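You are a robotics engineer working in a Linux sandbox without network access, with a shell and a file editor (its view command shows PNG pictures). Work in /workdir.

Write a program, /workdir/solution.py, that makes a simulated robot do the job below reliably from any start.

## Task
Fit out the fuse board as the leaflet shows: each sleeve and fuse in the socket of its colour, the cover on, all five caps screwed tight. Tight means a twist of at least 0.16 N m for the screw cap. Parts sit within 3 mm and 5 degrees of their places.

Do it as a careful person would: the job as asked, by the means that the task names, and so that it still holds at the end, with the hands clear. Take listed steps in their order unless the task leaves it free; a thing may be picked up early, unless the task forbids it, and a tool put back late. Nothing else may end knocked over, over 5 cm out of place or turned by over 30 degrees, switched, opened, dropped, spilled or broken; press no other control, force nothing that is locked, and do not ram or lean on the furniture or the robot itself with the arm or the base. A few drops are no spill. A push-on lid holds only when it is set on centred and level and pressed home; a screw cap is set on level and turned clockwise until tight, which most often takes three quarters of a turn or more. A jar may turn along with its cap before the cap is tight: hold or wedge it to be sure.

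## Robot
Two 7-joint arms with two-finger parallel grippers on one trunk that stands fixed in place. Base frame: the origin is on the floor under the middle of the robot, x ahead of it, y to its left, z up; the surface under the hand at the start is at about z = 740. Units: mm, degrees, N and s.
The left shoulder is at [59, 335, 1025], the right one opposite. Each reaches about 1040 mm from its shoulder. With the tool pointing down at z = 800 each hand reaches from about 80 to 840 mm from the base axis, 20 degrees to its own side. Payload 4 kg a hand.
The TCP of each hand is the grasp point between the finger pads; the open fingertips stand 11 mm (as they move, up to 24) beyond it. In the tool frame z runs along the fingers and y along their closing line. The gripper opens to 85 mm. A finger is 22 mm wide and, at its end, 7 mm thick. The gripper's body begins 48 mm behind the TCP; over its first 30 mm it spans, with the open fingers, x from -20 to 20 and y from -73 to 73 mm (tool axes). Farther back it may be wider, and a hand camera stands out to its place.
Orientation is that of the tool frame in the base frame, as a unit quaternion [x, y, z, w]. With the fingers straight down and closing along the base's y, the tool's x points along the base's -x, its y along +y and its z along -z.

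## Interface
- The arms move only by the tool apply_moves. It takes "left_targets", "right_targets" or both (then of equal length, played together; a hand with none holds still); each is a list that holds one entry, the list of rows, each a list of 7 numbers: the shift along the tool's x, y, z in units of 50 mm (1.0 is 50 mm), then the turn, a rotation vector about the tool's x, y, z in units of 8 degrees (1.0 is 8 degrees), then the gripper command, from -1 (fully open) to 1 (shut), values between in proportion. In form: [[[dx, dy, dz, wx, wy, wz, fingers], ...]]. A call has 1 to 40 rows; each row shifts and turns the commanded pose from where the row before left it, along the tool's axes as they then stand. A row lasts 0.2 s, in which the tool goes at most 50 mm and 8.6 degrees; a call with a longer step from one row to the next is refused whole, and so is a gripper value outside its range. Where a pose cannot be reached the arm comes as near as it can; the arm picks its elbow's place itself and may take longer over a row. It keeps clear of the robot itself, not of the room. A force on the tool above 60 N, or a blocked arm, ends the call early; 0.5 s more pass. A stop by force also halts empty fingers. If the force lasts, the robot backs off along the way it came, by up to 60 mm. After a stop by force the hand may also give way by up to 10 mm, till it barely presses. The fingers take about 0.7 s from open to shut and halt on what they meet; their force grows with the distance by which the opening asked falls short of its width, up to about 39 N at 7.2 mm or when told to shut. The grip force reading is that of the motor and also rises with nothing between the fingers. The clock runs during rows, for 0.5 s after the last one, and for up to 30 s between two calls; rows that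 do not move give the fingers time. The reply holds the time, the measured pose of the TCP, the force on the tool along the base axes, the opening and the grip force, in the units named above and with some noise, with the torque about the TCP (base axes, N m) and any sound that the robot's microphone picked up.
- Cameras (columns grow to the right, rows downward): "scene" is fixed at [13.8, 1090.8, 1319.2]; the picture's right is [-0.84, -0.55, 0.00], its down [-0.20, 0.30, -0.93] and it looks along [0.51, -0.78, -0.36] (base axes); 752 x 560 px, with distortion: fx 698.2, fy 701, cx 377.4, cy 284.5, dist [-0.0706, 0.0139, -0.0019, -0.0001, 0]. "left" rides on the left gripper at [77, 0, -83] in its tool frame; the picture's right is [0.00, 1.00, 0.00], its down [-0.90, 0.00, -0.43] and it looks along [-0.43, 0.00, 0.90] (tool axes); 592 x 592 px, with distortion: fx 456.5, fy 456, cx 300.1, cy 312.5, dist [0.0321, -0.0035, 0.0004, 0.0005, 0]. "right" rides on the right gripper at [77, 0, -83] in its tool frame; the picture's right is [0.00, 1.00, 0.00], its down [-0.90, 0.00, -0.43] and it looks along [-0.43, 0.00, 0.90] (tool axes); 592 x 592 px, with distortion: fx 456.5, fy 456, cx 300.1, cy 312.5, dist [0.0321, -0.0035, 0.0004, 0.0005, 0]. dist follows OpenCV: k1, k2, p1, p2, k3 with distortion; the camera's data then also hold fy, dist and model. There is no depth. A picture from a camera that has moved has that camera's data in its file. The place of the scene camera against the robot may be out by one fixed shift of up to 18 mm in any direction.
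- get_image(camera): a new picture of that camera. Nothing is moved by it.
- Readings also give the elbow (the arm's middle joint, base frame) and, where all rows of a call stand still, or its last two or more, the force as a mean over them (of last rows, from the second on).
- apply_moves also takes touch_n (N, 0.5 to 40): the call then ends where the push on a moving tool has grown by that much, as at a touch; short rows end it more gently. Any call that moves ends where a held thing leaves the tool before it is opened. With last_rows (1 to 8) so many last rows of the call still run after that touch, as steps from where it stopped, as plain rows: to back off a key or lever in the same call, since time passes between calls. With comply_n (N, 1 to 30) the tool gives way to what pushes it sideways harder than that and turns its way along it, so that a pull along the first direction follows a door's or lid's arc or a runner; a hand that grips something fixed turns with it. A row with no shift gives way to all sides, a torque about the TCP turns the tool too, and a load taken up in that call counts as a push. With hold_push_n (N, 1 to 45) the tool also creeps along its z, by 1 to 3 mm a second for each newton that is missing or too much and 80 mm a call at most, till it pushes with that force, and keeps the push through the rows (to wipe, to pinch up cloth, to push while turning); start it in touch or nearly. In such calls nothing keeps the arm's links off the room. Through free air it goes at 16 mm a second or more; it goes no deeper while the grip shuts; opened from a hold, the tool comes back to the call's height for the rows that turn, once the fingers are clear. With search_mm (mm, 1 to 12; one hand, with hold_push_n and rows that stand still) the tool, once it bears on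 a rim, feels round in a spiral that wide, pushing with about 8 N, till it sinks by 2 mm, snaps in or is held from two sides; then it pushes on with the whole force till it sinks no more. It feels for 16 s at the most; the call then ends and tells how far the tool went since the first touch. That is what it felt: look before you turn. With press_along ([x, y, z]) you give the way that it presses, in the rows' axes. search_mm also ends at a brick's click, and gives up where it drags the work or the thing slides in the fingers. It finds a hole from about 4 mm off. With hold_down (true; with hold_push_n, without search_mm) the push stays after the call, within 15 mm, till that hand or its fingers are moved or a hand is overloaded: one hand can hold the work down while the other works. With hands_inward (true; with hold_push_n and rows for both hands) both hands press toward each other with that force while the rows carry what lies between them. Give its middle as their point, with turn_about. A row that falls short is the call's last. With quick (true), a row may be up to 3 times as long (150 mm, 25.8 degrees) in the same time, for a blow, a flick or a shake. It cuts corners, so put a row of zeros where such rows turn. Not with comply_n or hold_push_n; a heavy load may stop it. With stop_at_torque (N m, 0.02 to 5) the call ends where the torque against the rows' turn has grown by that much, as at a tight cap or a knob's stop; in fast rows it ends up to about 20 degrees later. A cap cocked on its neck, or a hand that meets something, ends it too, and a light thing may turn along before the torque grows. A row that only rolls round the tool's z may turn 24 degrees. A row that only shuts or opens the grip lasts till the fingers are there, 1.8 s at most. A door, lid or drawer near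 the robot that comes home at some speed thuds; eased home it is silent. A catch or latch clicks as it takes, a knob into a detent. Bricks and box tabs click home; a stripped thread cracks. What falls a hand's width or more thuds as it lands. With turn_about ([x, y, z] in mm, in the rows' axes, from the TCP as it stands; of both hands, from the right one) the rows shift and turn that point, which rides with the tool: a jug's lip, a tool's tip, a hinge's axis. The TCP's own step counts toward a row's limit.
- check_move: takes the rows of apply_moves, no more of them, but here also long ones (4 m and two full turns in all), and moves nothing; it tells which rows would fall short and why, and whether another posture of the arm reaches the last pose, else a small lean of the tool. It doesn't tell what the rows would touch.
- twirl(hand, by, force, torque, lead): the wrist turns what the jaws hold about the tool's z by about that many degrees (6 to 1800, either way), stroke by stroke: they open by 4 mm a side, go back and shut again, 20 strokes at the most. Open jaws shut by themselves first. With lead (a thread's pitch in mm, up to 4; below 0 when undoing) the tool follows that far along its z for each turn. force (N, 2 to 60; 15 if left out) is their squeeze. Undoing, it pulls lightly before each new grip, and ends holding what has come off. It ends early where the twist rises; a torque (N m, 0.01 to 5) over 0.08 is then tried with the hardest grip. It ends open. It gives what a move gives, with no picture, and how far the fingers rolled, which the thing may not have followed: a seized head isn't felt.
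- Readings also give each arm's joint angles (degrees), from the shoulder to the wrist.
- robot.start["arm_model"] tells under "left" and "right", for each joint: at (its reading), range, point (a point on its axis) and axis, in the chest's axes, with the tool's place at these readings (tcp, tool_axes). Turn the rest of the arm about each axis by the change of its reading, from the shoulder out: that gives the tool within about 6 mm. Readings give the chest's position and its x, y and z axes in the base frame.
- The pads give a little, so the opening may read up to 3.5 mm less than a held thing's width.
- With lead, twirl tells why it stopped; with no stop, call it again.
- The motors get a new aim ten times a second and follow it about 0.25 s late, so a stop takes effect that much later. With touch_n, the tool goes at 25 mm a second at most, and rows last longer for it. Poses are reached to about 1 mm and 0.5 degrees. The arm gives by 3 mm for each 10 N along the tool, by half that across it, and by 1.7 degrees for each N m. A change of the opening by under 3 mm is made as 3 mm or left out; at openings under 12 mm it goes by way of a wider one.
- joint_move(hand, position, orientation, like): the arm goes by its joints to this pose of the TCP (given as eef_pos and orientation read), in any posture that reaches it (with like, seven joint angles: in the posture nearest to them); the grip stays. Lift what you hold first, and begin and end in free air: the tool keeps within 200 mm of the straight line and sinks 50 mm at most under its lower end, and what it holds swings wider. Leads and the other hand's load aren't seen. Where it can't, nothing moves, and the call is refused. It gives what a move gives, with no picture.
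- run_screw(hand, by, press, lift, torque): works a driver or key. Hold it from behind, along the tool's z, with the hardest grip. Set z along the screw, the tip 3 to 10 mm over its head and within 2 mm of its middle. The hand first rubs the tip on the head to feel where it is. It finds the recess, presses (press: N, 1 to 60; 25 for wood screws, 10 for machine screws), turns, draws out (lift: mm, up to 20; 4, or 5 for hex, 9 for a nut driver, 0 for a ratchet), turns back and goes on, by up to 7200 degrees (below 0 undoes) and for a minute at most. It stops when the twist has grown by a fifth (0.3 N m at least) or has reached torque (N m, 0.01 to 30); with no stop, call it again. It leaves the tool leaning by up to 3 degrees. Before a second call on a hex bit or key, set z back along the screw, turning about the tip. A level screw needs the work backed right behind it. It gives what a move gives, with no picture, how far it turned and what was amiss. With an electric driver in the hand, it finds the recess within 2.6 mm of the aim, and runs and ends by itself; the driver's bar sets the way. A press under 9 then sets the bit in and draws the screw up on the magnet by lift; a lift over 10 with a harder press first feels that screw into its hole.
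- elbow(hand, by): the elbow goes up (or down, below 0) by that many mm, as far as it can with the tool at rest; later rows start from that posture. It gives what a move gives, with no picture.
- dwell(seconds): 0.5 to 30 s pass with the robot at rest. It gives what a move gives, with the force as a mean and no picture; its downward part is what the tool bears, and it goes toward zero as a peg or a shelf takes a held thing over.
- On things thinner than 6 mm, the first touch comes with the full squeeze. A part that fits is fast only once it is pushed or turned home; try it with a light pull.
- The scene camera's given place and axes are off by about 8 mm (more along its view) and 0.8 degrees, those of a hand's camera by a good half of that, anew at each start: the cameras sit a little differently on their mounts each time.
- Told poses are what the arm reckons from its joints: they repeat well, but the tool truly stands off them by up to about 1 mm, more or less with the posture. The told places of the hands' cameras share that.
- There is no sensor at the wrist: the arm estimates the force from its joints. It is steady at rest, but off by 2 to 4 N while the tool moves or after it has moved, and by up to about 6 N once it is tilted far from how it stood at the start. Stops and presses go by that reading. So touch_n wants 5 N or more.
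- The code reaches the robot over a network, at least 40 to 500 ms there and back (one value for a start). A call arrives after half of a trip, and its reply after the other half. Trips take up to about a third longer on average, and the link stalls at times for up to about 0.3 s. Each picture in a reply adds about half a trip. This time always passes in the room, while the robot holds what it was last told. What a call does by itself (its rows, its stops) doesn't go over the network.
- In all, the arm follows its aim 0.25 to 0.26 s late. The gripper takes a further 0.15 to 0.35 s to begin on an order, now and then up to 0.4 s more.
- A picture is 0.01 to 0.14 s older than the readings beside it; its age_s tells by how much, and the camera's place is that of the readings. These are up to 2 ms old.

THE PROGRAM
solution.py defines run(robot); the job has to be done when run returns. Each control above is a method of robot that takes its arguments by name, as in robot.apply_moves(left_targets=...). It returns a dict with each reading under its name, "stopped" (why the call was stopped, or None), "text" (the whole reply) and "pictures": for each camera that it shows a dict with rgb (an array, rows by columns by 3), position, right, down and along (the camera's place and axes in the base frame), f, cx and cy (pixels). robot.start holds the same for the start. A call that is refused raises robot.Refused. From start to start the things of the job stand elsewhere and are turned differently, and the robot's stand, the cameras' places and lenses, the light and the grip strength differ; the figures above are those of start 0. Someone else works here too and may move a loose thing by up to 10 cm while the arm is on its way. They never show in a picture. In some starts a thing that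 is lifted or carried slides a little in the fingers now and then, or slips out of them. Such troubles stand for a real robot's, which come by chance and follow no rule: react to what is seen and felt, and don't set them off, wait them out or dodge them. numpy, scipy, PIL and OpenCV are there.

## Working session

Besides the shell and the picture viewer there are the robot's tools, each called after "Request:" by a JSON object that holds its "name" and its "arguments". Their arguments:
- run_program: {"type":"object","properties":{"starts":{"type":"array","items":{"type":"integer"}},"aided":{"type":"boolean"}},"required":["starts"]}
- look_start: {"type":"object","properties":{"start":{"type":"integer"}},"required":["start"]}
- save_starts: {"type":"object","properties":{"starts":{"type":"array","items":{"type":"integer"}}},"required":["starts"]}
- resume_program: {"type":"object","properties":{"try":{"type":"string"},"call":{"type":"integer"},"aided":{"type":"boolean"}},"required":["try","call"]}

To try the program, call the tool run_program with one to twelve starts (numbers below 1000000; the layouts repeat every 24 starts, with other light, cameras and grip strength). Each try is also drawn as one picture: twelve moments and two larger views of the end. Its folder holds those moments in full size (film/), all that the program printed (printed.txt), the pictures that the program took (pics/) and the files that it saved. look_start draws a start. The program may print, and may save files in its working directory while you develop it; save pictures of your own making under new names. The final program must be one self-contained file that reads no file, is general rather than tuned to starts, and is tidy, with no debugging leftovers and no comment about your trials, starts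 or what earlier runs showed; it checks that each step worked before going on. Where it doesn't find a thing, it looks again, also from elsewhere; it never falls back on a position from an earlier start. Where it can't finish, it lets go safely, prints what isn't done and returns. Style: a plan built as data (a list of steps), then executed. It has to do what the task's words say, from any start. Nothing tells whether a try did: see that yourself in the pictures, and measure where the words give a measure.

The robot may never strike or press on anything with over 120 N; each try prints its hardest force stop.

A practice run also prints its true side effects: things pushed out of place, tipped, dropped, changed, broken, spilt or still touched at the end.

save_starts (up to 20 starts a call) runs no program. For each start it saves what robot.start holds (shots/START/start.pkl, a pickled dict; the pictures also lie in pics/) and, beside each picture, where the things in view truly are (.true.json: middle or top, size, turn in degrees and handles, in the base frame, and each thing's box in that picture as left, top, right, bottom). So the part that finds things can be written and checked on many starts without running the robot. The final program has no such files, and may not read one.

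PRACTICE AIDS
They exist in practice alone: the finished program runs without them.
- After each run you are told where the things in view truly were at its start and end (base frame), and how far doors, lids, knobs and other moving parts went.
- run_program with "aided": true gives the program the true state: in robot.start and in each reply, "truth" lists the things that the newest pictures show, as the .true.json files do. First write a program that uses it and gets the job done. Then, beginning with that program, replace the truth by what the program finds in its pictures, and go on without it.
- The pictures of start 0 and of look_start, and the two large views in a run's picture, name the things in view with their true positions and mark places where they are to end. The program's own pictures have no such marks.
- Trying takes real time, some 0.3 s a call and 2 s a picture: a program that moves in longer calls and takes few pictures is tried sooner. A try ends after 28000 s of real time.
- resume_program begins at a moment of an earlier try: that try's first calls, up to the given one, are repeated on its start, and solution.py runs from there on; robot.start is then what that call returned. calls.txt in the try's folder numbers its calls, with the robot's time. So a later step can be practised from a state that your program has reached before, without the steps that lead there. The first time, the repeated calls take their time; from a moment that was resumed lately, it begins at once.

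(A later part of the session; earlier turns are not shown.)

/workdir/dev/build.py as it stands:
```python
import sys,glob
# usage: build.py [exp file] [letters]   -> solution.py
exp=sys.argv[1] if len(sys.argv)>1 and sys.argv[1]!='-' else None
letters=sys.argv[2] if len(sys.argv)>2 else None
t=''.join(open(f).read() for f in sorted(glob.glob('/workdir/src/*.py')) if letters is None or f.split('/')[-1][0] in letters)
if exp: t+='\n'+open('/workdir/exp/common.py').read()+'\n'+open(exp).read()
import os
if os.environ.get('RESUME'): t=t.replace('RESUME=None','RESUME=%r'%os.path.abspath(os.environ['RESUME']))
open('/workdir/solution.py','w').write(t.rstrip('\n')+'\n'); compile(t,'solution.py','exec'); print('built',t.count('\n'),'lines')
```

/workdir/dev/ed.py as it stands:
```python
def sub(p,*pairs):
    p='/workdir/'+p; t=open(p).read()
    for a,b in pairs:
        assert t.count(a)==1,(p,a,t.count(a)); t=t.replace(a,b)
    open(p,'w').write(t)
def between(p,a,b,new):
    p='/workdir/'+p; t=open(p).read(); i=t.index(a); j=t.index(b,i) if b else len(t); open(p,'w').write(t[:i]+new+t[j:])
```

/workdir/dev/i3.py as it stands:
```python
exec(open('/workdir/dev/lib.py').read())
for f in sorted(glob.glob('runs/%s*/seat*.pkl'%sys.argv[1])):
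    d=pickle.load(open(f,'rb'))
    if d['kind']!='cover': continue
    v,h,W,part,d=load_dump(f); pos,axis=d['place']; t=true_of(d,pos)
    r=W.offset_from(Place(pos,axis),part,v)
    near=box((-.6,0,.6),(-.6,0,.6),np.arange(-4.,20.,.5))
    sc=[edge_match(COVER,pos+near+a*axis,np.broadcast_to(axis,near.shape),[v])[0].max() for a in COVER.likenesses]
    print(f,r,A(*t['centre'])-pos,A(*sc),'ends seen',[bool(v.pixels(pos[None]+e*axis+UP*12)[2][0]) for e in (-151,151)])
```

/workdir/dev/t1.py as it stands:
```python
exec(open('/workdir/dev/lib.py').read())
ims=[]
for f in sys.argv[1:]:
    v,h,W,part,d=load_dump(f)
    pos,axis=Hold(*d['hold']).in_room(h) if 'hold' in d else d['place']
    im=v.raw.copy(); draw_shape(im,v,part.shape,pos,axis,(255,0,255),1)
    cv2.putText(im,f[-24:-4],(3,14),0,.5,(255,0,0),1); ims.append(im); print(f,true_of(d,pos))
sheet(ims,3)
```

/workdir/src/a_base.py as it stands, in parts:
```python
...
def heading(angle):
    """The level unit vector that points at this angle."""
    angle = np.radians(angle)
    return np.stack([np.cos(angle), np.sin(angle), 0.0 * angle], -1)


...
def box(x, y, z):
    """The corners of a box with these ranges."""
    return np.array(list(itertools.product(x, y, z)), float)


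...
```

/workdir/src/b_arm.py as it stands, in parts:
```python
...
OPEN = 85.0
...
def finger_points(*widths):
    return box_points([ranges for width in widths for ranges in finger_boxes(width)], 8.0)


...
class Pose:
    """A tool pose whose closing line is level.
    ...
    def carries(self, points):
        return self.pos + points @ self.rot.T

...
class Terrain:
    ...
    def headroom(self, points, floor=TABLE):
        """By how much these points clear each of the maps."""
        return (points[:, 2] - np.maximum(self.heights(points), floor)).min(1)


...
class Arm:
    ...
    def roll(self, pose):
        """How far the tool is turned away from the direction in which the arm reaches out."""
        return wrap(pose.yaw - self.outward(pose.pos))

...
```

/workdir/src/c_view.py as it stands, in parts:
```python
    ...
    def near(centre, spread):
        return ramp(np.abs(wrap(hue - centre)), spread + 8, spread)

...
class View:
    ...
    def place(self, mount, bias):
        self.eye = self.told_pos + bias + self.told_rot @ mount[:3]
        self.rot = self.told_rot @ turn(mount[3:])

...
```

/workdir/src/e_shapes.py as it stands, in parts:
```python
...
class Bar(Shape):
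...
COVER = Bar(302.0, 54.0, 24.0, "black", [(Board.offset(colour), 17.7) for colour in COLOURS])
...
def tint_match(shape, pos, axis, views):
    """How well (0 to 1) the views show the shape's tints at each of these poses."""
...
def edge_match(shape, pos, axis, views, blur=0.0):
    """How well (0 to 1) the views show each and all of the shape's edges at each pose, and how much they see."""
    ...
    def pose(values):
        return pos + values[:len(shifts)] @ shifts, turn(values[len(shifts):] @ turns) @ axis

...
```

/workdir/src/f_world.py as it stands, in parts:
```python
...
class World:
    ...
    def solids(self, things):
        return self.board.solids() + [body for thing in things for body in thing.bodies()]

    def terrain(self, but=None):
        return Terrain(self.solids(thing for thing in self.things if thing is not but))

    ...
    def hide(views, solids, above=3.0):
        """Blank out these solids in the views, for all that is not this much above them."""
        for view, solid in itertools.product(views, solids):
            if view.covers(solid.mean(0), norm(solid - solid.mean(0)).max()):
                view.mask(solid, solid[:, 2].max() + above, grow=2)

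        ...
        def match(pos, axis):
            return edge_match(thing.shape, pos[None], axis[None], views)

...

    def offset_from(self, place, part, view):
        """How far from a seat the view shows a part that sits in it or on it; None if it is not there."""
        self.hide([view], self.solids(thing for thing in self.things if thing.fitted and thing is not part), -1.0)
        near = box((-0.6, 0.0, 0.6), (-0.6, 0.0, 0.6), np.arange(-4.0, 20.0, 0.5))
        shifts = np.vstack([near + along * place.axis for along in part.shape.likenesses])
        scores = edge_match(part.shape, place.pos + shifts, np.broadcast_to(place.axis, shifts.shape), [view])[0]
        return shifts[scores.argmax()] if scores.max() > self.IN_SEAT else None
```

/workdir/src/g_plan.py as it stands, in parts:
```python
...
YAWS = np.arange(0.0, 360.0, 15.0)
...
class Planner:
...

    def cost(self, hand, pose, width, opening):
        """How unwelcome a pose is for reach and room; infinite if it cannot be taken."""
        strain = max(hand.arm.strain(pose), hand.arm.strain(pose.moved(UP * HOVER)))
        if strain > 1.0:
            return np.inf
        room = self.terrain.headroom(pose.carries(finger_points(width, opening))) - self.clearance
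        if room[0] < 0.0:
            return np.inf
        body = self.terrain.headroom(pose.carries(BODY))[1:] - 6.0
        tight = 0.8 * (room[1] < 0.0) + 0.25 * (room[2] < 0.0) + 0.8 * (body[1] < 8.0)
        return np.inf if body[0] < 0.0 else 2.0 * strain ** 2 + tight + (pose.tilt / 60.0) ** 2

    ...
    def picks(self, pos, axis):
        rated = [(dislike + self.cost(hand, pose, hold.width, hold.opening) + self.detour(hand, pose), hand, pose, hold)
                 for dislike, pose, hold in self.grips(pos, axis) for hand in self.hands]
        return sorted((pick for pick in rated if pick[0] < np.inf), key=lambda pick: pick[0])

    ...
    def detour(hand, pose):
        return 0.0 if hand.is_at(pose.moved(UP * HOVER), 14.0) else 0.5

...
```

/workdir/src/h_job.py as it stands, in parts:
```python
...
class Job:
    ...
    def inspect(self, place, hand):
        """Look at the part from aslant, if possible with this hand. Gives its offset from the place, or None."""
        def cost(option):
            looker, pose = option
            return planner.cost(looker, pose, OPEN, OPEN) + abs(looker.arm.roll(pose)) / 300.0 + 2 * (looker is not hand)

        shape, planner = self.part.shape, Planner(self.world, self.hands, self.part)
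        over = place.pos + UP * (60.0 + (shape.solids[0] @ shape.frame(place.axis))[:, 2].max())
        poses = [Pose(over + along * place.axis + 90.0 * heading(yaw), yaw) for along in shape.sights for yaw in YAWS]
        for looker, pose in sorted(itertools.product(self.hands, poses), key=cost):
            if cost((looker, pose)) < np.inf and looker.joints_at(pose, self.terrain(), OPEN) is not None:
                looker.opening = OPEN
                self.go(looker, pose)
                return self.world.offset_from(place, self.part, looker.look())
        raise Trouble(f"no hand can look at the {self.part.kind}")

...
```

```bash
cd /workdir; export OMP_NUM_THREADS=1 OPENBLAS_NUM_THREADS=1; cat > /tmp/e.py <<'E'
exec(open('/workdir/dev/ed.py').read())
between('src/f_world.py','    def offset_from(','\n\n\n','''    def offset_from(self, place, part, view):
        """How far from a seat the view shows a part that sits in it or on it; None if it is not there."""
        def scan(along):
            shifts = box((-0.6, 0.0, 0.6), (-0.6, 0.0, 0.6), np.arange(-4.0, 20.0, 0.5)) + along * place.axis
            poses = place.pos + shifts, np.broadcast_to(place.axis, shifts.shape)
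            scores = edge_match(part.shape, *poses, [view])[0]
            best = scores.argmax()
            return scores[best] * tint_match(part.shape, *poses, [view])[best], scores[best], shifts[best]

        self.hide([view], self.solids(thing for thing in self.things if thing.fitted and thing is not part), -1.0)
        _, score, shift = max(map(scan, part.shape.likenesses), key=lambda match: match[0])
        return shift if score > self.IN_SEAT else None''')
sub('src/h_job.py',
('''        poses = [Pose(over + along * place.axis + 90.0 * heading(yaw), yaw) for along in shape.sights for yaw in YAWS]
''','''        poses = [Pose(over + along * place.axis + 90.0 * heading(yaw), yaw)
                 for along in shape.sights for yaw in YAWS if along * heading(yaw) @ place.axis <= 0.0]
'''),
('''            looker, pose = option
            return planner.cost(looker, pose, OPEN, OPEN) + abs(looker.arm.roll(pose)) / 300.0 + 2 * (looker is not hand)
''','''            looker, pose = option
            twist = abs(looker.arm.roll(pose)) / 300.0
            return planner.cost(looker, pose, OPEN, OPEN) + twist + 2.0 * (looker is not hand)
'''))
sub('src/g_plan.py',('''        rated = [(dislike + self.cost(hand, pose, hold.width, hold.opening) + self.detour(hand, pose), hand, pose, hold)
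                 for dislike''','''        rated = [(dislike + self.detour(hand, pose) + self.cost(hand, pose, hold), hand, pose, hold)
                 for dislike'''),
('''    def cost(self, hand, pose, width, opening):
        """How unwelcome a pose is for reach and room; infinite if it cannot be taken."""''',
'''    def cost(self, hand, pose, hold=None):
        """How unwelcome a pose is for reach and room, with a hold or wide open; infinite if it cannot be taken."""'''),
('''        room = self.terrain.headroom(pose.carries(finger_points(width, opening))) - self.clearance
''','''        fingers = finger_points(hold.width, hold.opening) if hold else finger_points(OPEN)
        room = self.terrain.headroom(pose.carries(fingers)) - self.clearance
'''),
('self.cost(hand, pose, hold.width, hold.opening)','self.cost(hand, pose, hold)'))
sub('src/h_job.py',('''            twist = abs(looker.arm.roll(pose)) / 300.0
            return planner.cost(looker, pose, OPEN, OPEN) + twist + 2.0 * (looker is not hand)
''','''            return planner.cost(looker, pose) + abs(looker.arm.roll(pose)) / 300.0 + 2.0 * (looker is not hand)
'''))
sub('dev/i3.py',("sc=[edge_match(COVER,pos+near+a*axis,np.broadcast_to(axis,near.shape),[v])[0].max() for a in COVER.likenesses]",
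"P=[(pos+near+a*axis,np.broadcast_to(axis,near.shape),[v]) for a in COVER.likenesses]; sc=[edge_match(COVER,*p)[0].max() for p in P]+[tint_match(COVER,*p)[edge_match(COVER,*p)[0].argmax()] for p in P]"))
E
python /tmp/e.py; python dev/i3.py 02; grep -n "cost(" src/*.py dev/p1.py; python dev/build.py exp/log.py
```

```text
runs/020_start2/seat0176.pkl [0. 0. 1.] [ 0.19 -0.79 -0.2 ] [0.75 0.62 0.62 0.69 0.69 0.63] ends seen [True, False]
runs/020_start4/seat0151.pkl [-0.6 -0.6  0. ] [-0.79 -0.74 -0.2 ] [0.77 0.66 0.65 0.72 0.69 0.73] ends seen [False, False]
runs/020_start7/seat0172.pkl [0.6 0.  0. ] [ 0.75 -0.05 -0.2 ] [0.72 0.59 0.7  0.85 0.82 0.85] ends seen [False, False]
runs/023_start1/seat0147.pkl [0.  0.6 0. ] [-0.33  0.42 -0.2 ] [0.63 0.55 0.51 0.87 0.81 0.82] ends seen [True, False]
runs/023_start2/seat0187.pkl [0.6 0.  0. ] [-0.72  0.21 -0.2 ] [0.54 0.44 0.49 0.86 0.82 0.83] ends seen [False, True]
runs/023_start3/seat0205.pkl [-0.07 59.4   0.  ] [ 0.72 -0.54 -0.2 ] [0.55 0.43 0.57 0.86 0.82 0.86] ends seen [False, True]
runs/023_start5/seat0163.pkl [0. 0. 0.] [-0.35 -0.38 -0.2 ] [0.61 0.5  0.59 0.86 0.82 0.82] ends seen [False, True]
runs/023_start6/seat0176.pkl [0.6 0.  0.5] [ 0.65  0.3  -0.2 ] [0.56 0.54 0.47 0.8  0.81 0.77] ends seen [False, False]
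runs/023_start7/seat0181.pkl [0. 0. 1.] [ 0.6  -0.08 -0.2 ] [0.68 0.56 0.49 0.8  0.7  0.74] ends seen [True, False]
runs/024_start10/seat0176.pkl [  0.05 -60.6    3.5 ] [ -1.81 -58.23   2.8 ] [0.52 0.59 0.45 0.72 0.8  0.64] ends seen [False, True]
runs/024_start11/seat0182.pkl [0.  0.6 0. ] [ 0.36  1.36 -0.2 ] [0.64 0.54 0.5  0.57 0.5  0.55] ends seen [True, False]
runs/024_start12/seat0183.pkl [-0.6  0.   0. ] [-0.69  0.4  -0.2 ] [0.61 0.47 0.6  0.86 0.82 0.83] ends seen [False, True]
runs/024_start13/seat0198.pkl [0.6 0.6 0. ] [ 0.06  1.18 -0.2 ] [0.66 0.56 0.5  0.84 0.75 0.81] ends seen [True, False]
runs/024_start6/seat0176.pkl [-0.6 -0.6  1. ] [-0.16 -0.68 -0.2 ] [0.55 0.53 0.46 0.83 0.83 0.8 ] ends seen [False, False]
runs/024_start8/seat0201.pkl [-0.6  0.   0. ] [-0.23 -0.17 -0.2 ] [0.56 0.56 0.47 0.83 0.82 0.78] ends seen [False, False]
runs/024_start9/seat0161.pkl [ 0.6 -0.6 -1. ] [ 0.79 -0.36 -0.2 ] [0.65 0.5  0.6  0.36 0.29 0.33] ends seen [False, True]
src/g_plan.py:63:    def cost(self, hand, pose, hold=None):
src/g_plan.py:95:        rated = [(dislike + self.detour(hand, pose) + self.cost(hand, pose, hold), hand, pose, hold)
src/g_plan.py:104:        rated = [(self.cost(hand, pose, hold), pose) for pose in hold.placings(place)]
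src/h_job.py:100:        def cost(option):
src/h_job.py:102:            return planner.cost(looker, pose) + abs(looker.arm.roll(pose)) / 300.0 + 2.0 * (looker is not hand)
src/h_job.py:109:            if cost((looker, pose)) < np.inf and looker.joints_at(pose, self.terrain(), OPEN) is not None:
built 1719 lines
```

Request:
{"name": "run_program", "arguments": {"starts": [10,14,15,16,17,18,19], "aided": true}}

```text
start 10: the program ran to its end; ended at 1483 s after 532 calls; force stops 0; side effects: none; picture: runs/025_start10/film.png
truly, at the start (base frame, mm): fuse cover middle [764.0, -61.0, 752.0], turned -84.0 degrees; green gauge sleeve middle [472.0, 101.0, 749.0], turned 162.0 degrees; six amp fuse middle [902.0, 403.0, 765.0], turned -120.0 degrees; red gauge sleeve middle [663.0, 234.0, 749.0], turned -40.0 degrees; ten amp fuse middle [623.0, 143.0, 765.0], turned -77.0 degrees; grey gauge sleeve middle [436.0, -12.0, 749.0], turned -73.0 degrees; sixteen amp fuse middle [847.0, 223.0, 765.0], turned 112.0 degrees; blue gauge sleeve middle [410.0, 117.0, 749.0], turned -77.0 degrees; twenty amp fuse middle [662.0, 277.0, 765.0], turned -1.0 degrees; yellow gauge sleeve middle [605.0, 235.0, 749.0], turned -84.0 degrees; twenty-five amp fuse middle [522.0, 135.0, 765.0], turned -56.0 degrees; screw cap middle [537.0, -48.0, 757.0], turned -17.0 degrees; screw cap middle [501.0, -184.0, 757.0], turned -1.0 degrees; screw cap middle [686.0, -386.0, 757.0], turned 12.0 degrees; screw cap middle [751.0, -445.0, 757.0], turned -132.0 degrees; screw cap middle [525.0, -456.0, 757.0], turned -140.0 degrees
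truly, at the end (base frame, mm): fuse cover middle [649.0, -80.0, 762.0], turned -90.0 degrees; six amp fuse middle [647.0, 41.0, 786.0], turned -121.0 degrees; ten amp fuse middle [648.0, -20.0, 786.0], turned -78.0 degrees; sixteen amp fuse middle [648.0, -80.0, 786.0], turned 112.0 degrees; blue gauge sleeve middle [648.0, -139.0, 766.0], turned -70.0 degrees; yellow gauge sleeve middle [648.0, -200.0, 766.0], turned -82.0 degrees; twenty-five amp fuse middle [648.0, -200.0, 786.0], turned -56.0 degrees; screw cap middle [648.0, 40.0, 792.0], turned 3.0 degrees; screw cap middle [648.0, -20.0, 792.0], turned 3.0 degrees; screw cap middle [648.0, -80.0, 792.0], turned 0.0 degrees; screw cap middle [648.0, -140.0, 792.0], turned 13.0 degrees; screw cap middle [648.0, -200.0, 792.0], turned 46.0 degrees
Trying again: the cover does not sit in its place.
Trying again: the cover is nowhere to be seen.
The fuse board is fitted out.

start 14: the program ran to its end; ended at 1118 s after 410 calls; force stops 0; side effects: none; picture: runs/025_start14/film.png
truly, at the start (base frame, mm): fuse cover middle [766.0, 63.0, 752.0], turned 90.0 degrees; green gauge sleeve middle [860.0, 351.0, 749.0], turned -17.0 degrees; six amp fuse middle [507.0, 280.0, 765.0], turned 83.0 degrees; red gauge sleeve middle [633.0, 490.0, 749.0], turned -82.0 degrees; ten amp fuse middle [634.0, 405.0, 765.0], turned 118.0 degrees; grey gauge sleeve middle [552.0, 431.0, 749.0], turned 135.0 degrees; sixteen amp fuse middle [699.0, 80.0, 765.0], turned 76.0 degrees; blue gauge sleeve middle [710.0, 226.0, 749.0], turned -85.0 degrees; twenty amp fuse middle [678.0, 171.0, 765.0], turned -102.0 degrees; yellow gauge sleeve middle [413.0, 378.0, 749.0], turned 19.0 degrees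; twenty-five amp fuse middle [823.0, 525.0, 765.0], turned -39.0 degrees; screw cap middle [722.0, -132.0, 757.0], turned -76.0 degrees; screw cap middle [737.0, -226.0, 757.0], turned 151.0 degrees; screw cap middle [501.0, -252.0, 757.0], turned 105.0 degrees; screw cap middle [800.0, -313.0, 757.0], turned 48.0 degrees; screw cap middle [645.0, -271.0, 757.0], turned 121.0 degrees
truly, at the end (base frame, mm): fuse cover middle [598.0, 69.0, 762.0], turned 90.0 degrees; twenty-five amp fuse middle [599.0, -50.0, 786.0], turned -39.0 degrees; screw cap middle [598.0, 190.0, 792.0], turned 13.0 degrees; screw cap middle [598.0, 130.0, 792.0], turned -1.0 degrees; screw cap middle [598.0, 70.0, 792.0], turned 62.0 degrees; screw cap middle [430.0, 7.0, 757.0], turned -90.0 degrees; screw cap middle [598.0, 10.0, 792.0], turned -103.0 degrees; fuse holder middle [710.0, 385.0, 751.0], turned -90.0 degrees
Stopped: it found no way there; nothing moved.
Not done: seat yellow cap, tighten yellow cap.

start 15: the program ran to its end; ended at 1249 s after 432 calls; force stops 0; side effects: none; picture: runs/025_start15/film.png
truly, at the start (base frame, mm): fuse cover middle [693.0, 140.0, 752.0], turned -90.0 degrees; green gauge sleeve middle [445.0, 457.0, 749.0], turned -137.0 degrees; six amp fuse middle [588.0, 304.0, 770.0], turned -163.0 degrees; red gauge sleeve middle [487.0, 153.0, 749.0], turned -67.0 degrees; ten amp fuse middle [807.0, 305.0, 765.0], turned 27.0 degrees; grey gauge sleeve middle [340.0, 316.0, 749.0], turned 137.0 degrees; sixteen amp fuse middle [506.0, 311.0, 765.0], turned -52.0 degrees; blue gauge sleeve middle [613.0, 592.0, 749.0], turned -43.0 degrees; twenty amp fuse middle [607.0, 405.0, 765.0], turned -75.0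 degrees; yellow gauge sleeve middle [446.0, 186.0, 749.0], turned 97.0 degrees; twenty-five amp fuse middle [774.0, 374.0, 765.0], turned -105.0 degrees; screw cap middle [492.0, -244.0, 757.0], turned 5.0 degrees; screw cap middle [684.0, -333.0, 757.0], turned 24.0 degrees; screw cap middle [737.0, -70.0, 757.0], turned 34.0 degrees; screw cap middle [460.0, -26.0, 757.0], turned 20.0 degrees; screw cap middle [762.0, -184.0, 757.0], turned -74.0 degrees
truly, at the end (base frame, mm): fuse cover middle [599.0, 120.0, 762.0], turned -90.0 degrees; six amp fuse middle [598.0, 240.0, 786.0], turned -163.0 degrees; ten amp fuse middle [598.0, 180.0, 786.0], turned 27.0 degrees; sixteen amp fuse middle [598.0, 120.0, 786.0], turned -52.0 degrees; twenty amp fuse middle [599.0, 60.0, 786.0], turned -75.0 degrees; yellow gauge sleeve middle [599.0, 0.0, 766.0], turned 104.0 degrees; twenty-five amp fuse middle [598.0, 1.0, 786.0], turned -105.0 degrees; screw cap middle [598.0, 60.0, 792.0], turned 1.0 degrees; screw cap middle [598.0, 0.0, 792.0], turned 77.0 degrees; screw cap middle [598.0, 180.0, 792.0], turned 15.0 degrees; screw cap middle [598.0, 240.0, 792.0], turned 61.0 degrees; screw cap middle [598.0, 120.0, 792.0], turned 13.0 degrees; fuse holder middle [710.0, 435.0, 751.0], turned -90.0 degrees
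Trying again: the fingers did not get a proper hold of the sleeve.
The fuse board is fitted out.

start 16: the program ran to its end; ended at 1210 s after 382 calls; force stops 0; side effects: none; picture: runs/025_start16/film.png
truly, at the start (base frame, mm): fuse cover middle [744.0, 86.0, 752.0], turned -82.0 degrees; green gauge sleeve middle [583.0, 458.0, 749.0], turned -87.0 degrees; six amp fuse middle [596.0, 345.0, 765.0], turned 148.0 degrees; red gauge sleeve middle [469.0, 122.0, 749.0], turned -81.0 degrees; ten amp fuse middle [780.0, 329.0, 765.0], turned 87.0 degrees; grey gauge sleeve middle [637.0, 359.0, 749.0], turned -6.0 degrees; sixteen amp fuse middle [842.0, 574.0, 765.0], turned 151.0 degrees; blue gauge sleeve middle [464.0, 419.0, 749.0], turned 87.0 degrees; twenty amp fuse middle [733.0, 273.0, 765.0], turned -153.0 degrees; yellow gauge sleeve middle [652.0, 503.0, 749.0], turned 22.0 degrees; twenty-five amp fuse middle [460.0, 282.0, 765.0], turned -7.0 degrees; screw cap middle [657.0, -189.0, 757.0], turned -38.0 degrees; screw cap middle [501.0, -179.0, 757.0], turned -140.0 degrees; screw cap middle [476.0, -65.0, 757.0], turned -43.0 degrees; screw cap middle [574.0, -91.0, 757.0], turned -127.0 degrees; screw cap middle [709.0, -277.0, 757.0], turned 159.0 degrees
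truly, at the end (base frame, mm): fuse cover middle [598.0, 120.0, 762.0], turned -90.0 degrees; ten amp fuse middle [598.0, 180.0, 786.0], turned 87.0 degrees; sixteen amp fuse middle [598.0, 120.0, 786.0], turned 151.0 degrees; twenty amp fuse middle [598.0, 60.0, 786.0], turned -152.0 degrees; twenty-five amp fuse middle [598.0, 0.0, 786.0], turned -60.0 degrees; screw cap middle [598.0, 60.0, 792.0], turned 2.0 degrees; screw cap middle [598.0, 120.0, 792.0], turned -1.0 degrees; screw cap middle [598.0, 240.0, 792.0], turned 2.0 degrees; screw cap middle [598.0, 180.0, 792.0], turned 51.0 degrees; screw cap middle [598.0, 0.0, 792.0], turned -45.0 degrees; fuse holder middle [710.0, 435.0, 751.0], turned -90.0 degrees
The fuse board is fitted out.

start 17: the program ran to its end; ended at 1310 s after 390 calls; force stops 0; side effects: none; picture: runs/025_start17/film.png
truly, at the start (base frame, mm): fuse cover middle [461.0, -258.0, 752.0], turned -47.0 degrees; green gauge sleeve middle [694.0, 128.0, 749.0], turned -166.0 degrees; six amp fuse middle [500.0, 388.0, 765.0], turned 161.0 degrees; red gauge sleeve middle [567.0, 288.0, 749.0], turned 122.0 degrees; ten amp fuse middle [475.0, 335.0, 765.0], turned -2.0 degrees; grey gauge sleeve middle [688.0, 8.0, 749.0], turned -92.0 degrees; sixteen amp fuse middle [623.0, 238.0, 765.0], turned 54.0 degrees; blue gauge sleeve middle [567.0, 225.0, 749.0], turned -19.0 degrees; twenty amp fuse middle [502.0, 232.0, 765.0], turned 37.0 degrees; yellow gauge sleeve middle [477.0, 55.0, 749.0], turned -120.0 degrees; twenty-five amp fuse middle [881.0, 368.0, 765.0], turned -160.0 degrees; screw cap middle [680.0, -192.0, 757.0], turned 120.0 degrees; screw cap middle [425.0, -24.0, 757.0],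 turned 15.0 degrees; screw cap middle [746.0, -63.0, 757.0], turned -147.0 degrees; screw cap middle [561.0, -459.0, 757.0], turned -104.0 degrees; screw cap middle [769.0, -163.0, 757.0], turned -60.0 degrees
truly, at the end (base frame, mm): fuse cover middle [598.0, 21.0, 762.0], turned 90.0 degrees; six amp fuse middle [597.0, 140.0, 786.0], turned 161.0 degrees; ten amp fuse middle [598.0, 80.0, 786.0], turned -2.0 degrees; sixteen amp fuse middle [598.0, 20.0, 786.0], turned 54.0 degrees; blue gauge sleeve middle [598.0, -40.0, 766.0], turned -18.0 degrees; twenty amp fuse middle [598.0, -39.0, 786.0], turned 37.0 degrees; yellow gauge sleeve middle [598.0, -100.0, 766.0], turned -123.0 degrees; twenty-five amp fuse middle [598.0, -100.0, 786.0], turned -163.0 degrees; screw cap middle [598.0, -40.0, 792.0], turned 63.0 degrees; screw cap middle [598.0, 140.0, 792.0], turned 60.0 degrees; screw cap middle [598.0, 80.0, 792.0], turned 16.0 degrees; screw cap middle [598.0, 20.0, 792.0], turned 13.0 degrees; fuse holder middle [710.0, 335.0, 751.0], turned -90.0 degrees
The fuse board is fitted out.

start 18: the program ran to its end; ended at 1391 s after 418 calls; force stops 0; side effects: none; picture: runs/025_start18/film.png
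truly, at the start (base frame, mm): fuse cover middle [704.0, 103.0, 752.0], turned -96.0 degrees; green gauge sleeve middle [533.0, 299.0, 749.0], turned 57.0 degrees; six amp fuse middle [595.0, 354.0, 765.0], turned 84.0 degrees; red gauge sleeve middle [442.0, 252.0, 749.0], turned 102.0 degrees; ten amp fuse middle [624.0, 452.0, 765.0], turned 162.0 degrees; grey gauge sleeve middle [496.0, 465.0, 749.0], turned -73.0 degrees; sixteen amp fuse middle [538.0, 369.0, 765.0], turned -170.0 degrees; blue gauge sleeve middle [624.0, 578.0, 749.0], turned 110.0 degrees; twenty amp fuse middle [790.0, 170.0, 765.0], turned 138.0 degrees; yellow gauge sleeve middle [889.0, 350.0, 749.0], turned -132.0 degrees; twenty-five amp fuse middle [585.0, 400.0, 765.0], turned 153.0 degrees; screw cap middle [721.0, -257.0, 757.0], turned 137.0 degrees; screw cap middle [641.0, -315.0, 757.0], turned -180.0 degrees; screw cap middle [729.0, -109.0, 757.0], turned 114.0 degrees; screw cap middle [579.0, -131.0, 757.0], turned 124.0 degrees; screw cap middle [654.0, -151.0, 757.0], turned -138.0 degrees
truly, at the end (base frame, mm): fuse cover middle [598.0, 120.0, 762.0], turned -90.0 degrees; ten amp fuse middle [598.0, 180.0, 786.0], turned 114.0 degrees; sixteen amp fuse middle [598.0, 120.0, 786.0], turned -171.0 degrees; twenty amp fuse middle [598.0, 59.0, 786.0], turned 137.0 degrees; twenty-five amp fuse middle [599.0, 0.0, 786.0], turned 153.0 degrees; screw cap middle [598.0, 60.0, 792.0], turned 1.0 degrees; screw cap middle [598.0, 0.0, 792.0], turned -108.0 degrees; screw cap middle [598.0, 240.0, 792.0], turned 19.0 degrees; screw cap middle [598.0, 180.0, 792.0], turned -104.0 degrees; screw cap middle [598.0, 120.0, 792.0], turned 2.0 degrees; fuse holder middle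 [710.0, 435.0, 751.0], turned -90.0 degrees
The fuse board is fitted out.

start 19: the program ran to its end; ended at 1214 s after 376 calls; force stops 0; side effects: none; picture: runs/025_start19/film.png
truly, at the start (base frame, mm): fuse cover middle [726.0, 22.0, 752.0], turned -86.0 degrees; green gauge sleeve middle [572.0, 425.0, 749.0], turned -164.0 degrees; six amp fuse middle [520.0, 263.0, 765.0], turned 68.0 degrees; red gauge sleeve middle [548.0, 523.0, 749.0], turned -14.0 degrees; ten amp fuse middle [638.0, 393.0, 765.0], turned 75.0 degrees; grey gauge sleeve middle [468.0, 227.0, 749.0], turned -102.0 degrees; sixteen amp fuse middle [579.0, 310.0, 765.0], turned 93.0 degrees; blue gauge sleeve middle [755.0, 211.0, 749.0], turned -176.0 degrees; twenty amp fuse middle [815.0, 522.0, 765.0], turned -75.0 degrees; yellow gauge sleeve middle [432.0, 411.0, 749.0], turned 18.0 degrees; twenty-five amp fuse middle [651.0, 298.0, 765.0], turned 73.0 degrees; screw cap middle [661.0, -248.0, 757.0], turned -140.0 degrees; screw cap middle [453.0, -235.0, 757.0], turned -154.0 degrees; screw cap middle [730.0, -269.0, 757.0], turned 169.0 degrees; screw cap middle [605.0, -193.0, 757.0], turned -127.0 degrees; screw cap middle [685.0, -364.0, 757.0], turned -109.0 degrees
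truly, at the end (base frame, mm): fuse cover middle [599.0, 70.0, 762.0], turned -90.0 degrees; six amp fuse middle [598.0, 190.0, 786.0], turned 68.0 degrees; ten amp fuse middle [598.0, 131.0, 786.0], turned 75.0 degrees; sixteen amp fuse middle [598.0, 70.0, 786.0], turned 93.0 degrees; twenty amp fuse middle [598.0, 10.0, 786.0], turned -75.0 degrees; yellow gauge sleeve middle [598.0, -50.0, 766.0], turned 13.0 degrees; twenty-five amp fuse middle [598.0, -50.0, 786.0], turned 73.0 degrees; screw cap middle [598.0, 70.0, 792.0], turned 2.0 degrees; screw cap middle [598.0, 130.0, 792.0], turned 2.0 degrees; screw cap middle [598.0, 10.0, 792.0], turned 105.0 degrees; screw cap middle [598.0, 190.0, 792.0], turned 1.0 degrees; screw cap middle [598.0, -50.0, 792.0], turned 77.0 degrees; fuse holder middle [710.0, 385.0, 751.0], turned -90.0 degrees
The fuse board is fitted out.
```

```bash
cd /workdir; export OMP_NUM_THREADS=1 OPENBLAS_NUM_THREADS=1; python dev/an.py 025 170 40; python dev/i3.py 025; tail -22 runs/025_start14/log.txt | cut -c1-200; tail -8 runs/025_start14/calls.txt | cut -c1-300
```

```text
== 025_start10 takes 18 stages 2 surveys 4 rolls 890! 17 880! 11 866 861 910! 1 |  532  1483 cpu 75 real 691 mem 281 DONE
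   ( 155   332 take  cover l [764.7 -60.4 752. ] yaw 276 tilt 37 open 67 w 54.0 hold [23.8  0.  34.2] lag [-0.7  0)
 165   348   height 1.0 MOVED [-0.6 59.4  1. ] err [-0.2  0.2  0.2] tilt 0
 165   348 >>> Trying again: the cover does not sit in its place.
 171   363   LOST  cover [648.1 -20.4 763.2]
 199   408 survey; lost: [' cover']
 226   454 survey; lost: [' cover']
 226   454 >>> Trying again: the cover is nowhere to be seen.
   ( 325   680 take  cap r [537.5 -48.2 757. ] yaw 28 tilt -12 open 47 w 34.4 hold [-0.1  0.  17.4] lag [-0.1 -0.2)
 327   684   held  d [0. 0. 0.] ang 0.0 same was err [ 2.3 -0.1  0.7] tilt 0
   ( 398   989 take  cap r [ 686.2 -386.7  757. ] yaw 57 tilt -12 open 41 w 34.0 hold [-7.8 -0.  14.2] lag [-0.1  )
 400   994   held  d [0. 0. 0.] ang 0.0 same was err [ 2.2 -0.3  1.6] tilt 0
   ( 424  1116 take  cap r [ 751.7 -445.7  757. ] yaw 3 tilt 25 open 63 w 50.4 hold [0.1 0.  9.7] lag [ 0.  -0.5  )
 436  1142   LOST  cap [470.   0. 757.]
 465  1187   found  cap [469.7 -10.1 757. ] [ 1. -0.  0.]
== 025_start14 takes 18 stages 3 surveys 1 rolls 872 872 872 861 |  409  1118 cpu 62 real 549 mem 280 NOT DONE
   ( 383  1067 take  cap r [ 800.8 -313.1  757. ] yaw 363 tilt 25 open 63 w 50.4 hold [ 1.4 -0.   8.6] lag [0.6 2.)
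 395  1093   LOST  cap [430.   0. 757.]
 408  1112 >>> Stopped: it found no way there; nothing moved.
 409  1118 >>> Not done: seat yellow cap, tighten yellow cap.
== 025_start15 takes 18 stages 2 surveys 1 rolls 881 910! 1 870 885 860 |  432  1249 cpu 63 real 602 mem 284 DONE
   ( 108   234 take blue sleeve l [613.  592.4 749.5] yaw 0 tilt 0 open 34 w 21.6 hold [-0.2  0.  27.8] lag [-0.4 )
 125   268 >>> Trying again: the fingers did not get a proper hold of the sleeve.
 129   273   MOVED yellow sleeve [445.6 186.6 749.5] [492.9 132.2 749.5]
== 025_start16 takes 16 stages 0 surveys 1 rolls 882 871 872 883 860 |  382  1210 cpu 54 real 599 mem 292 DONE
== 025_start17 takes 17 stages 1 surveys 1 rolls 872 872 860 870 872 |  390  1310 cpu 60 real 600 mem 289 DONE
   ( 138   334 take  cover r [ 462.  -258.2  752. ] yaw 313 tilt 12 open 67 w 54.0 hold [ 1.  -0.  15.5] lag [ 0.7)
 140   340   held SLID d [-1.3  0.   6.4] ang 0.8  was err [ 0.2 -0.6  6.2] tilt 0
   ( 368  1187 take  cap r [ 562.1 -458.7  757. ] yaw -59 tilt -25 open 47 w 34.3 hold [-7.8 -0.  15.7] lag [-0.1 )
 370  1193   held SLID d [ 1.1  0.  -1.5] ang 0.2  was err [ 1.  -0.1 -0.7] tilt 0
== 025_start18 takes 17 stages 1 surveys 2 rolls 872 872 872 883 860 |  418  1391 cpu 66 real 632 mem 286 DONE
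   ( 339  1042 take  cap r [ 721.3 -257.4  757. ] yaw -178 tilt -25 open 47 w 34.3 hold [-6.9  0.  15.8] lag [-0.2)
 362  1180   LOST  cap [ 641.3 -315.6  757. ]
 388  1227   found  cap [ 660.2 -232.6  757. ] [-0.3 -1.   0. ]
== 025_start19 takes 16 stages 0 surveys 1 rolls 871 872 871 860 872 |  376  1213 cpu 55 real 578 mem 296 DONE
heights {'sleeve': '-1.5..1.0', 'cover': '-1.5..1.0', 'fuse': '-1.5..1.0', 'cap': '-0.5..1.5', 'capT': '0.0..2.0'}
lower off {'sleeve': '[-0.7 -0.7 -2.6]..[ 0.7  0.5 -0.2]', 'cover': '[ 0.1 -1.  -2.8]..[ 0.9  0.2 -2. ]', 'fuse': '[-0.4 -1.  -3.4]..[ 1.   1.  -2.6]', 'cap': '[-0.8 -2.  -4.6]..[ 1.1  1.  -1.7]'}
runs/025_start10/seat0165.pkl [-0.64 59.4   1.  ] [ 0.22 -0.16 -0.2 ] [0.49 0.3  0.47 0.75 0.65 0.78] ends seen [False, True]
runs/025_start10/seat0231.pkl [ 0.6 -0.6  0. ] [ 0.22 -0.16 -0.2 ] [0.71 0.63 0.56 0.87 0.81 0.84] ends seen [True, False]
runs/025_start14/seat0161.pkl [ 0.  -0.6  0. ] [-0.72 -0.34 -0.2 ] [0.73 0.59 0.6  0.74 0.75 0.69] ends seen [False, True]
runs/025_start15/seat0163.pkl [ 0.6 -0.6  0. ] [ 1.05 -0.39 -0.2 ] [0.66 0.55 0.64 0.47 0.51 0.45] ends seen [False, True]
runs/025_start16/seat0146.pkl [-0.6  0.  -1.5] [ 0.61  0.36 -0.2 ] [0.62 0.5  0.54 0.46 0.5  0.44] ends seen [False, True]
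runs/025_start17/seat0150.pkl [0.  0.  0.5] [-0.46 -0.07 -0.2 ] [0.67 0.54 0.48 0.86 0.8  0.82] ends seen [True, False]
runs/025_start18/seat0161.pkl [ 0.  -0.6  0. ] [-0.19  0.18 -0.2 ] [0.66 0.53 0.59 0.45 0.48 0.43] ends seen [False, True]
runs/025_start19/seat0146.pkl [ 0.  -0.6  0. ] [ 0.66 -0.64 -0.2 ] [0.69 0.56 0.63 0.67 0.66 0.63] ends seen [False, True]
 319   784   twirl ['fingers rolled: 872.0', 'strokes: 7', 'stopped: the twist at the wrist rose to the torque asked for'] [598.9, 129.6, 816.9]
 323   793   height 1.0  err [ 0.6 -0.7  0. ] tilt 0
 330   808 take  cap l [ 500.3 -252.8  757. ] yaw 331 tilt 50 open 47 w 34.3 hold [ 4.5 -0.  18.3] lag [-0.2  0.5 -0.5] err [-0.7 -0.8  0. ] tilt 90
 332   814   held  d [0. 0. 0.] ang 0.0 same was err [ 0.8  1.1 -0.6] tilt 1
 336   822   lower ok yaw 240 tilt -40 at [594.6  62.2 822. ] off [-0.4  1.  -4. ] touch 
 340   833   height 1.5  err [ 0.7 -0.7  0. ] tilt 0
 345   916   twirl ['fingers rolled: 872.0', 'strokes: 7', 'stopped: the twist at the wrist rose to the torque asked for'] [598.7, 69.4, 817.6]
 349   926   height 1.5  err [ 0.7 -0.7  0. ] tilt 0
 356   940 take  cap l [ 644.5 -272.7  757. ] yaw 346 tilt 60 open 47 w 34.3 hold [ 3.9 -0.  18.9] lag [-0.2  0.4  0. ] err [-0.5 -1.7  0. ] tilt 90
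 358   946   held  d [0. 0. 0.] ang 0.0 same was err [ 0.5 -1.5 -0.2] tilt 1
 362   953   lower ok yaw 75 tilt -30 at [600.4  15.2 823.3] off [-0.3 -0.3 -3.8]  
 366   958   height 1.0  err [ 0.8 -0.7  0. ] tilt 0
 371  1041   twirl ['fingers rolled: 861.0', 'strokes: 7', 'stopped: the twist at the wrist rose to the torque asked for'] [599.6, 9.9, 819.1]
 375  1051   height 1.0  err [ 0.8 -0.7  0. ] tilt 0
 383  1067 take  cap r [ 800.8 -313.1  757. ] yaw 363 tilt 25 open 63 w 50.4 hold [ 1.4 -0.   8.6] lag [0.6 2.  1.8] err [ 0.8 -0.1  0. ] tilt 90
 385  1072   held  d [0. 0. 0.] ang 0.0 same was err [ 0.1 -0.1 -0. ] tilt 91
 389  1079   lower ok yaw -90 tilt 0 at [430.    1.4 767.6] off [ 0.5  0.3 -1.5]  STAGE [1. 0. 0.]
 395  1093   LOST  cap [430.   0. 757.]
 408  1112 >>> Stopped: it found no way there; nothing moved.
 408  1112 let_go
 409  1118 >>> Not done: seat yellow cap, tighten yellow cap.
 409  1118 cpu 62 real 549 mem 280
402 1104.2 s apply_moves
403 1104.3 s get_image
404 1106.3 s apply_moves
405 1106.4 s get_image
406 1109.1 s apply_moves
407 1109.2 s get_image
408 1111.5 s apply_moves
409 1118.2 s joint_move
```

```bash
cd /workdir; export OMP_NUM_THREADS=1 OPENBLAS_NUM_THREADS=1; python dev/t1.py runs/025_start10/seat0165.pkl runs/025_start10/seat0231.pkl runs/025_start15/seat0163.pkl runs/025_start16/seat0146.pkl runs/025_start18/seat0161.pkl runs/025_start19/seat0146.pkl >/dev/null; ls runs/025_start14/ | tail -12; ls runs/025_start14/pics | tail -14
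```

```text
state0251.pkl
state0265.pkl
state0267.pkl
state0293.pkl
state0296.pkl
state0323.pkl
state0325.pkl
state0349.pkl
state0351.pkl
state0375.pkl
state0378.pkl
state0391.pkl
444_left.json
444_left.png
447_left.json
447_left.png
449_left.json
449_left.png
451_left.json
451_left.png
453_left.json
453_left.png
455_left.json
455_left.png
457_left.json
457_left.png
```

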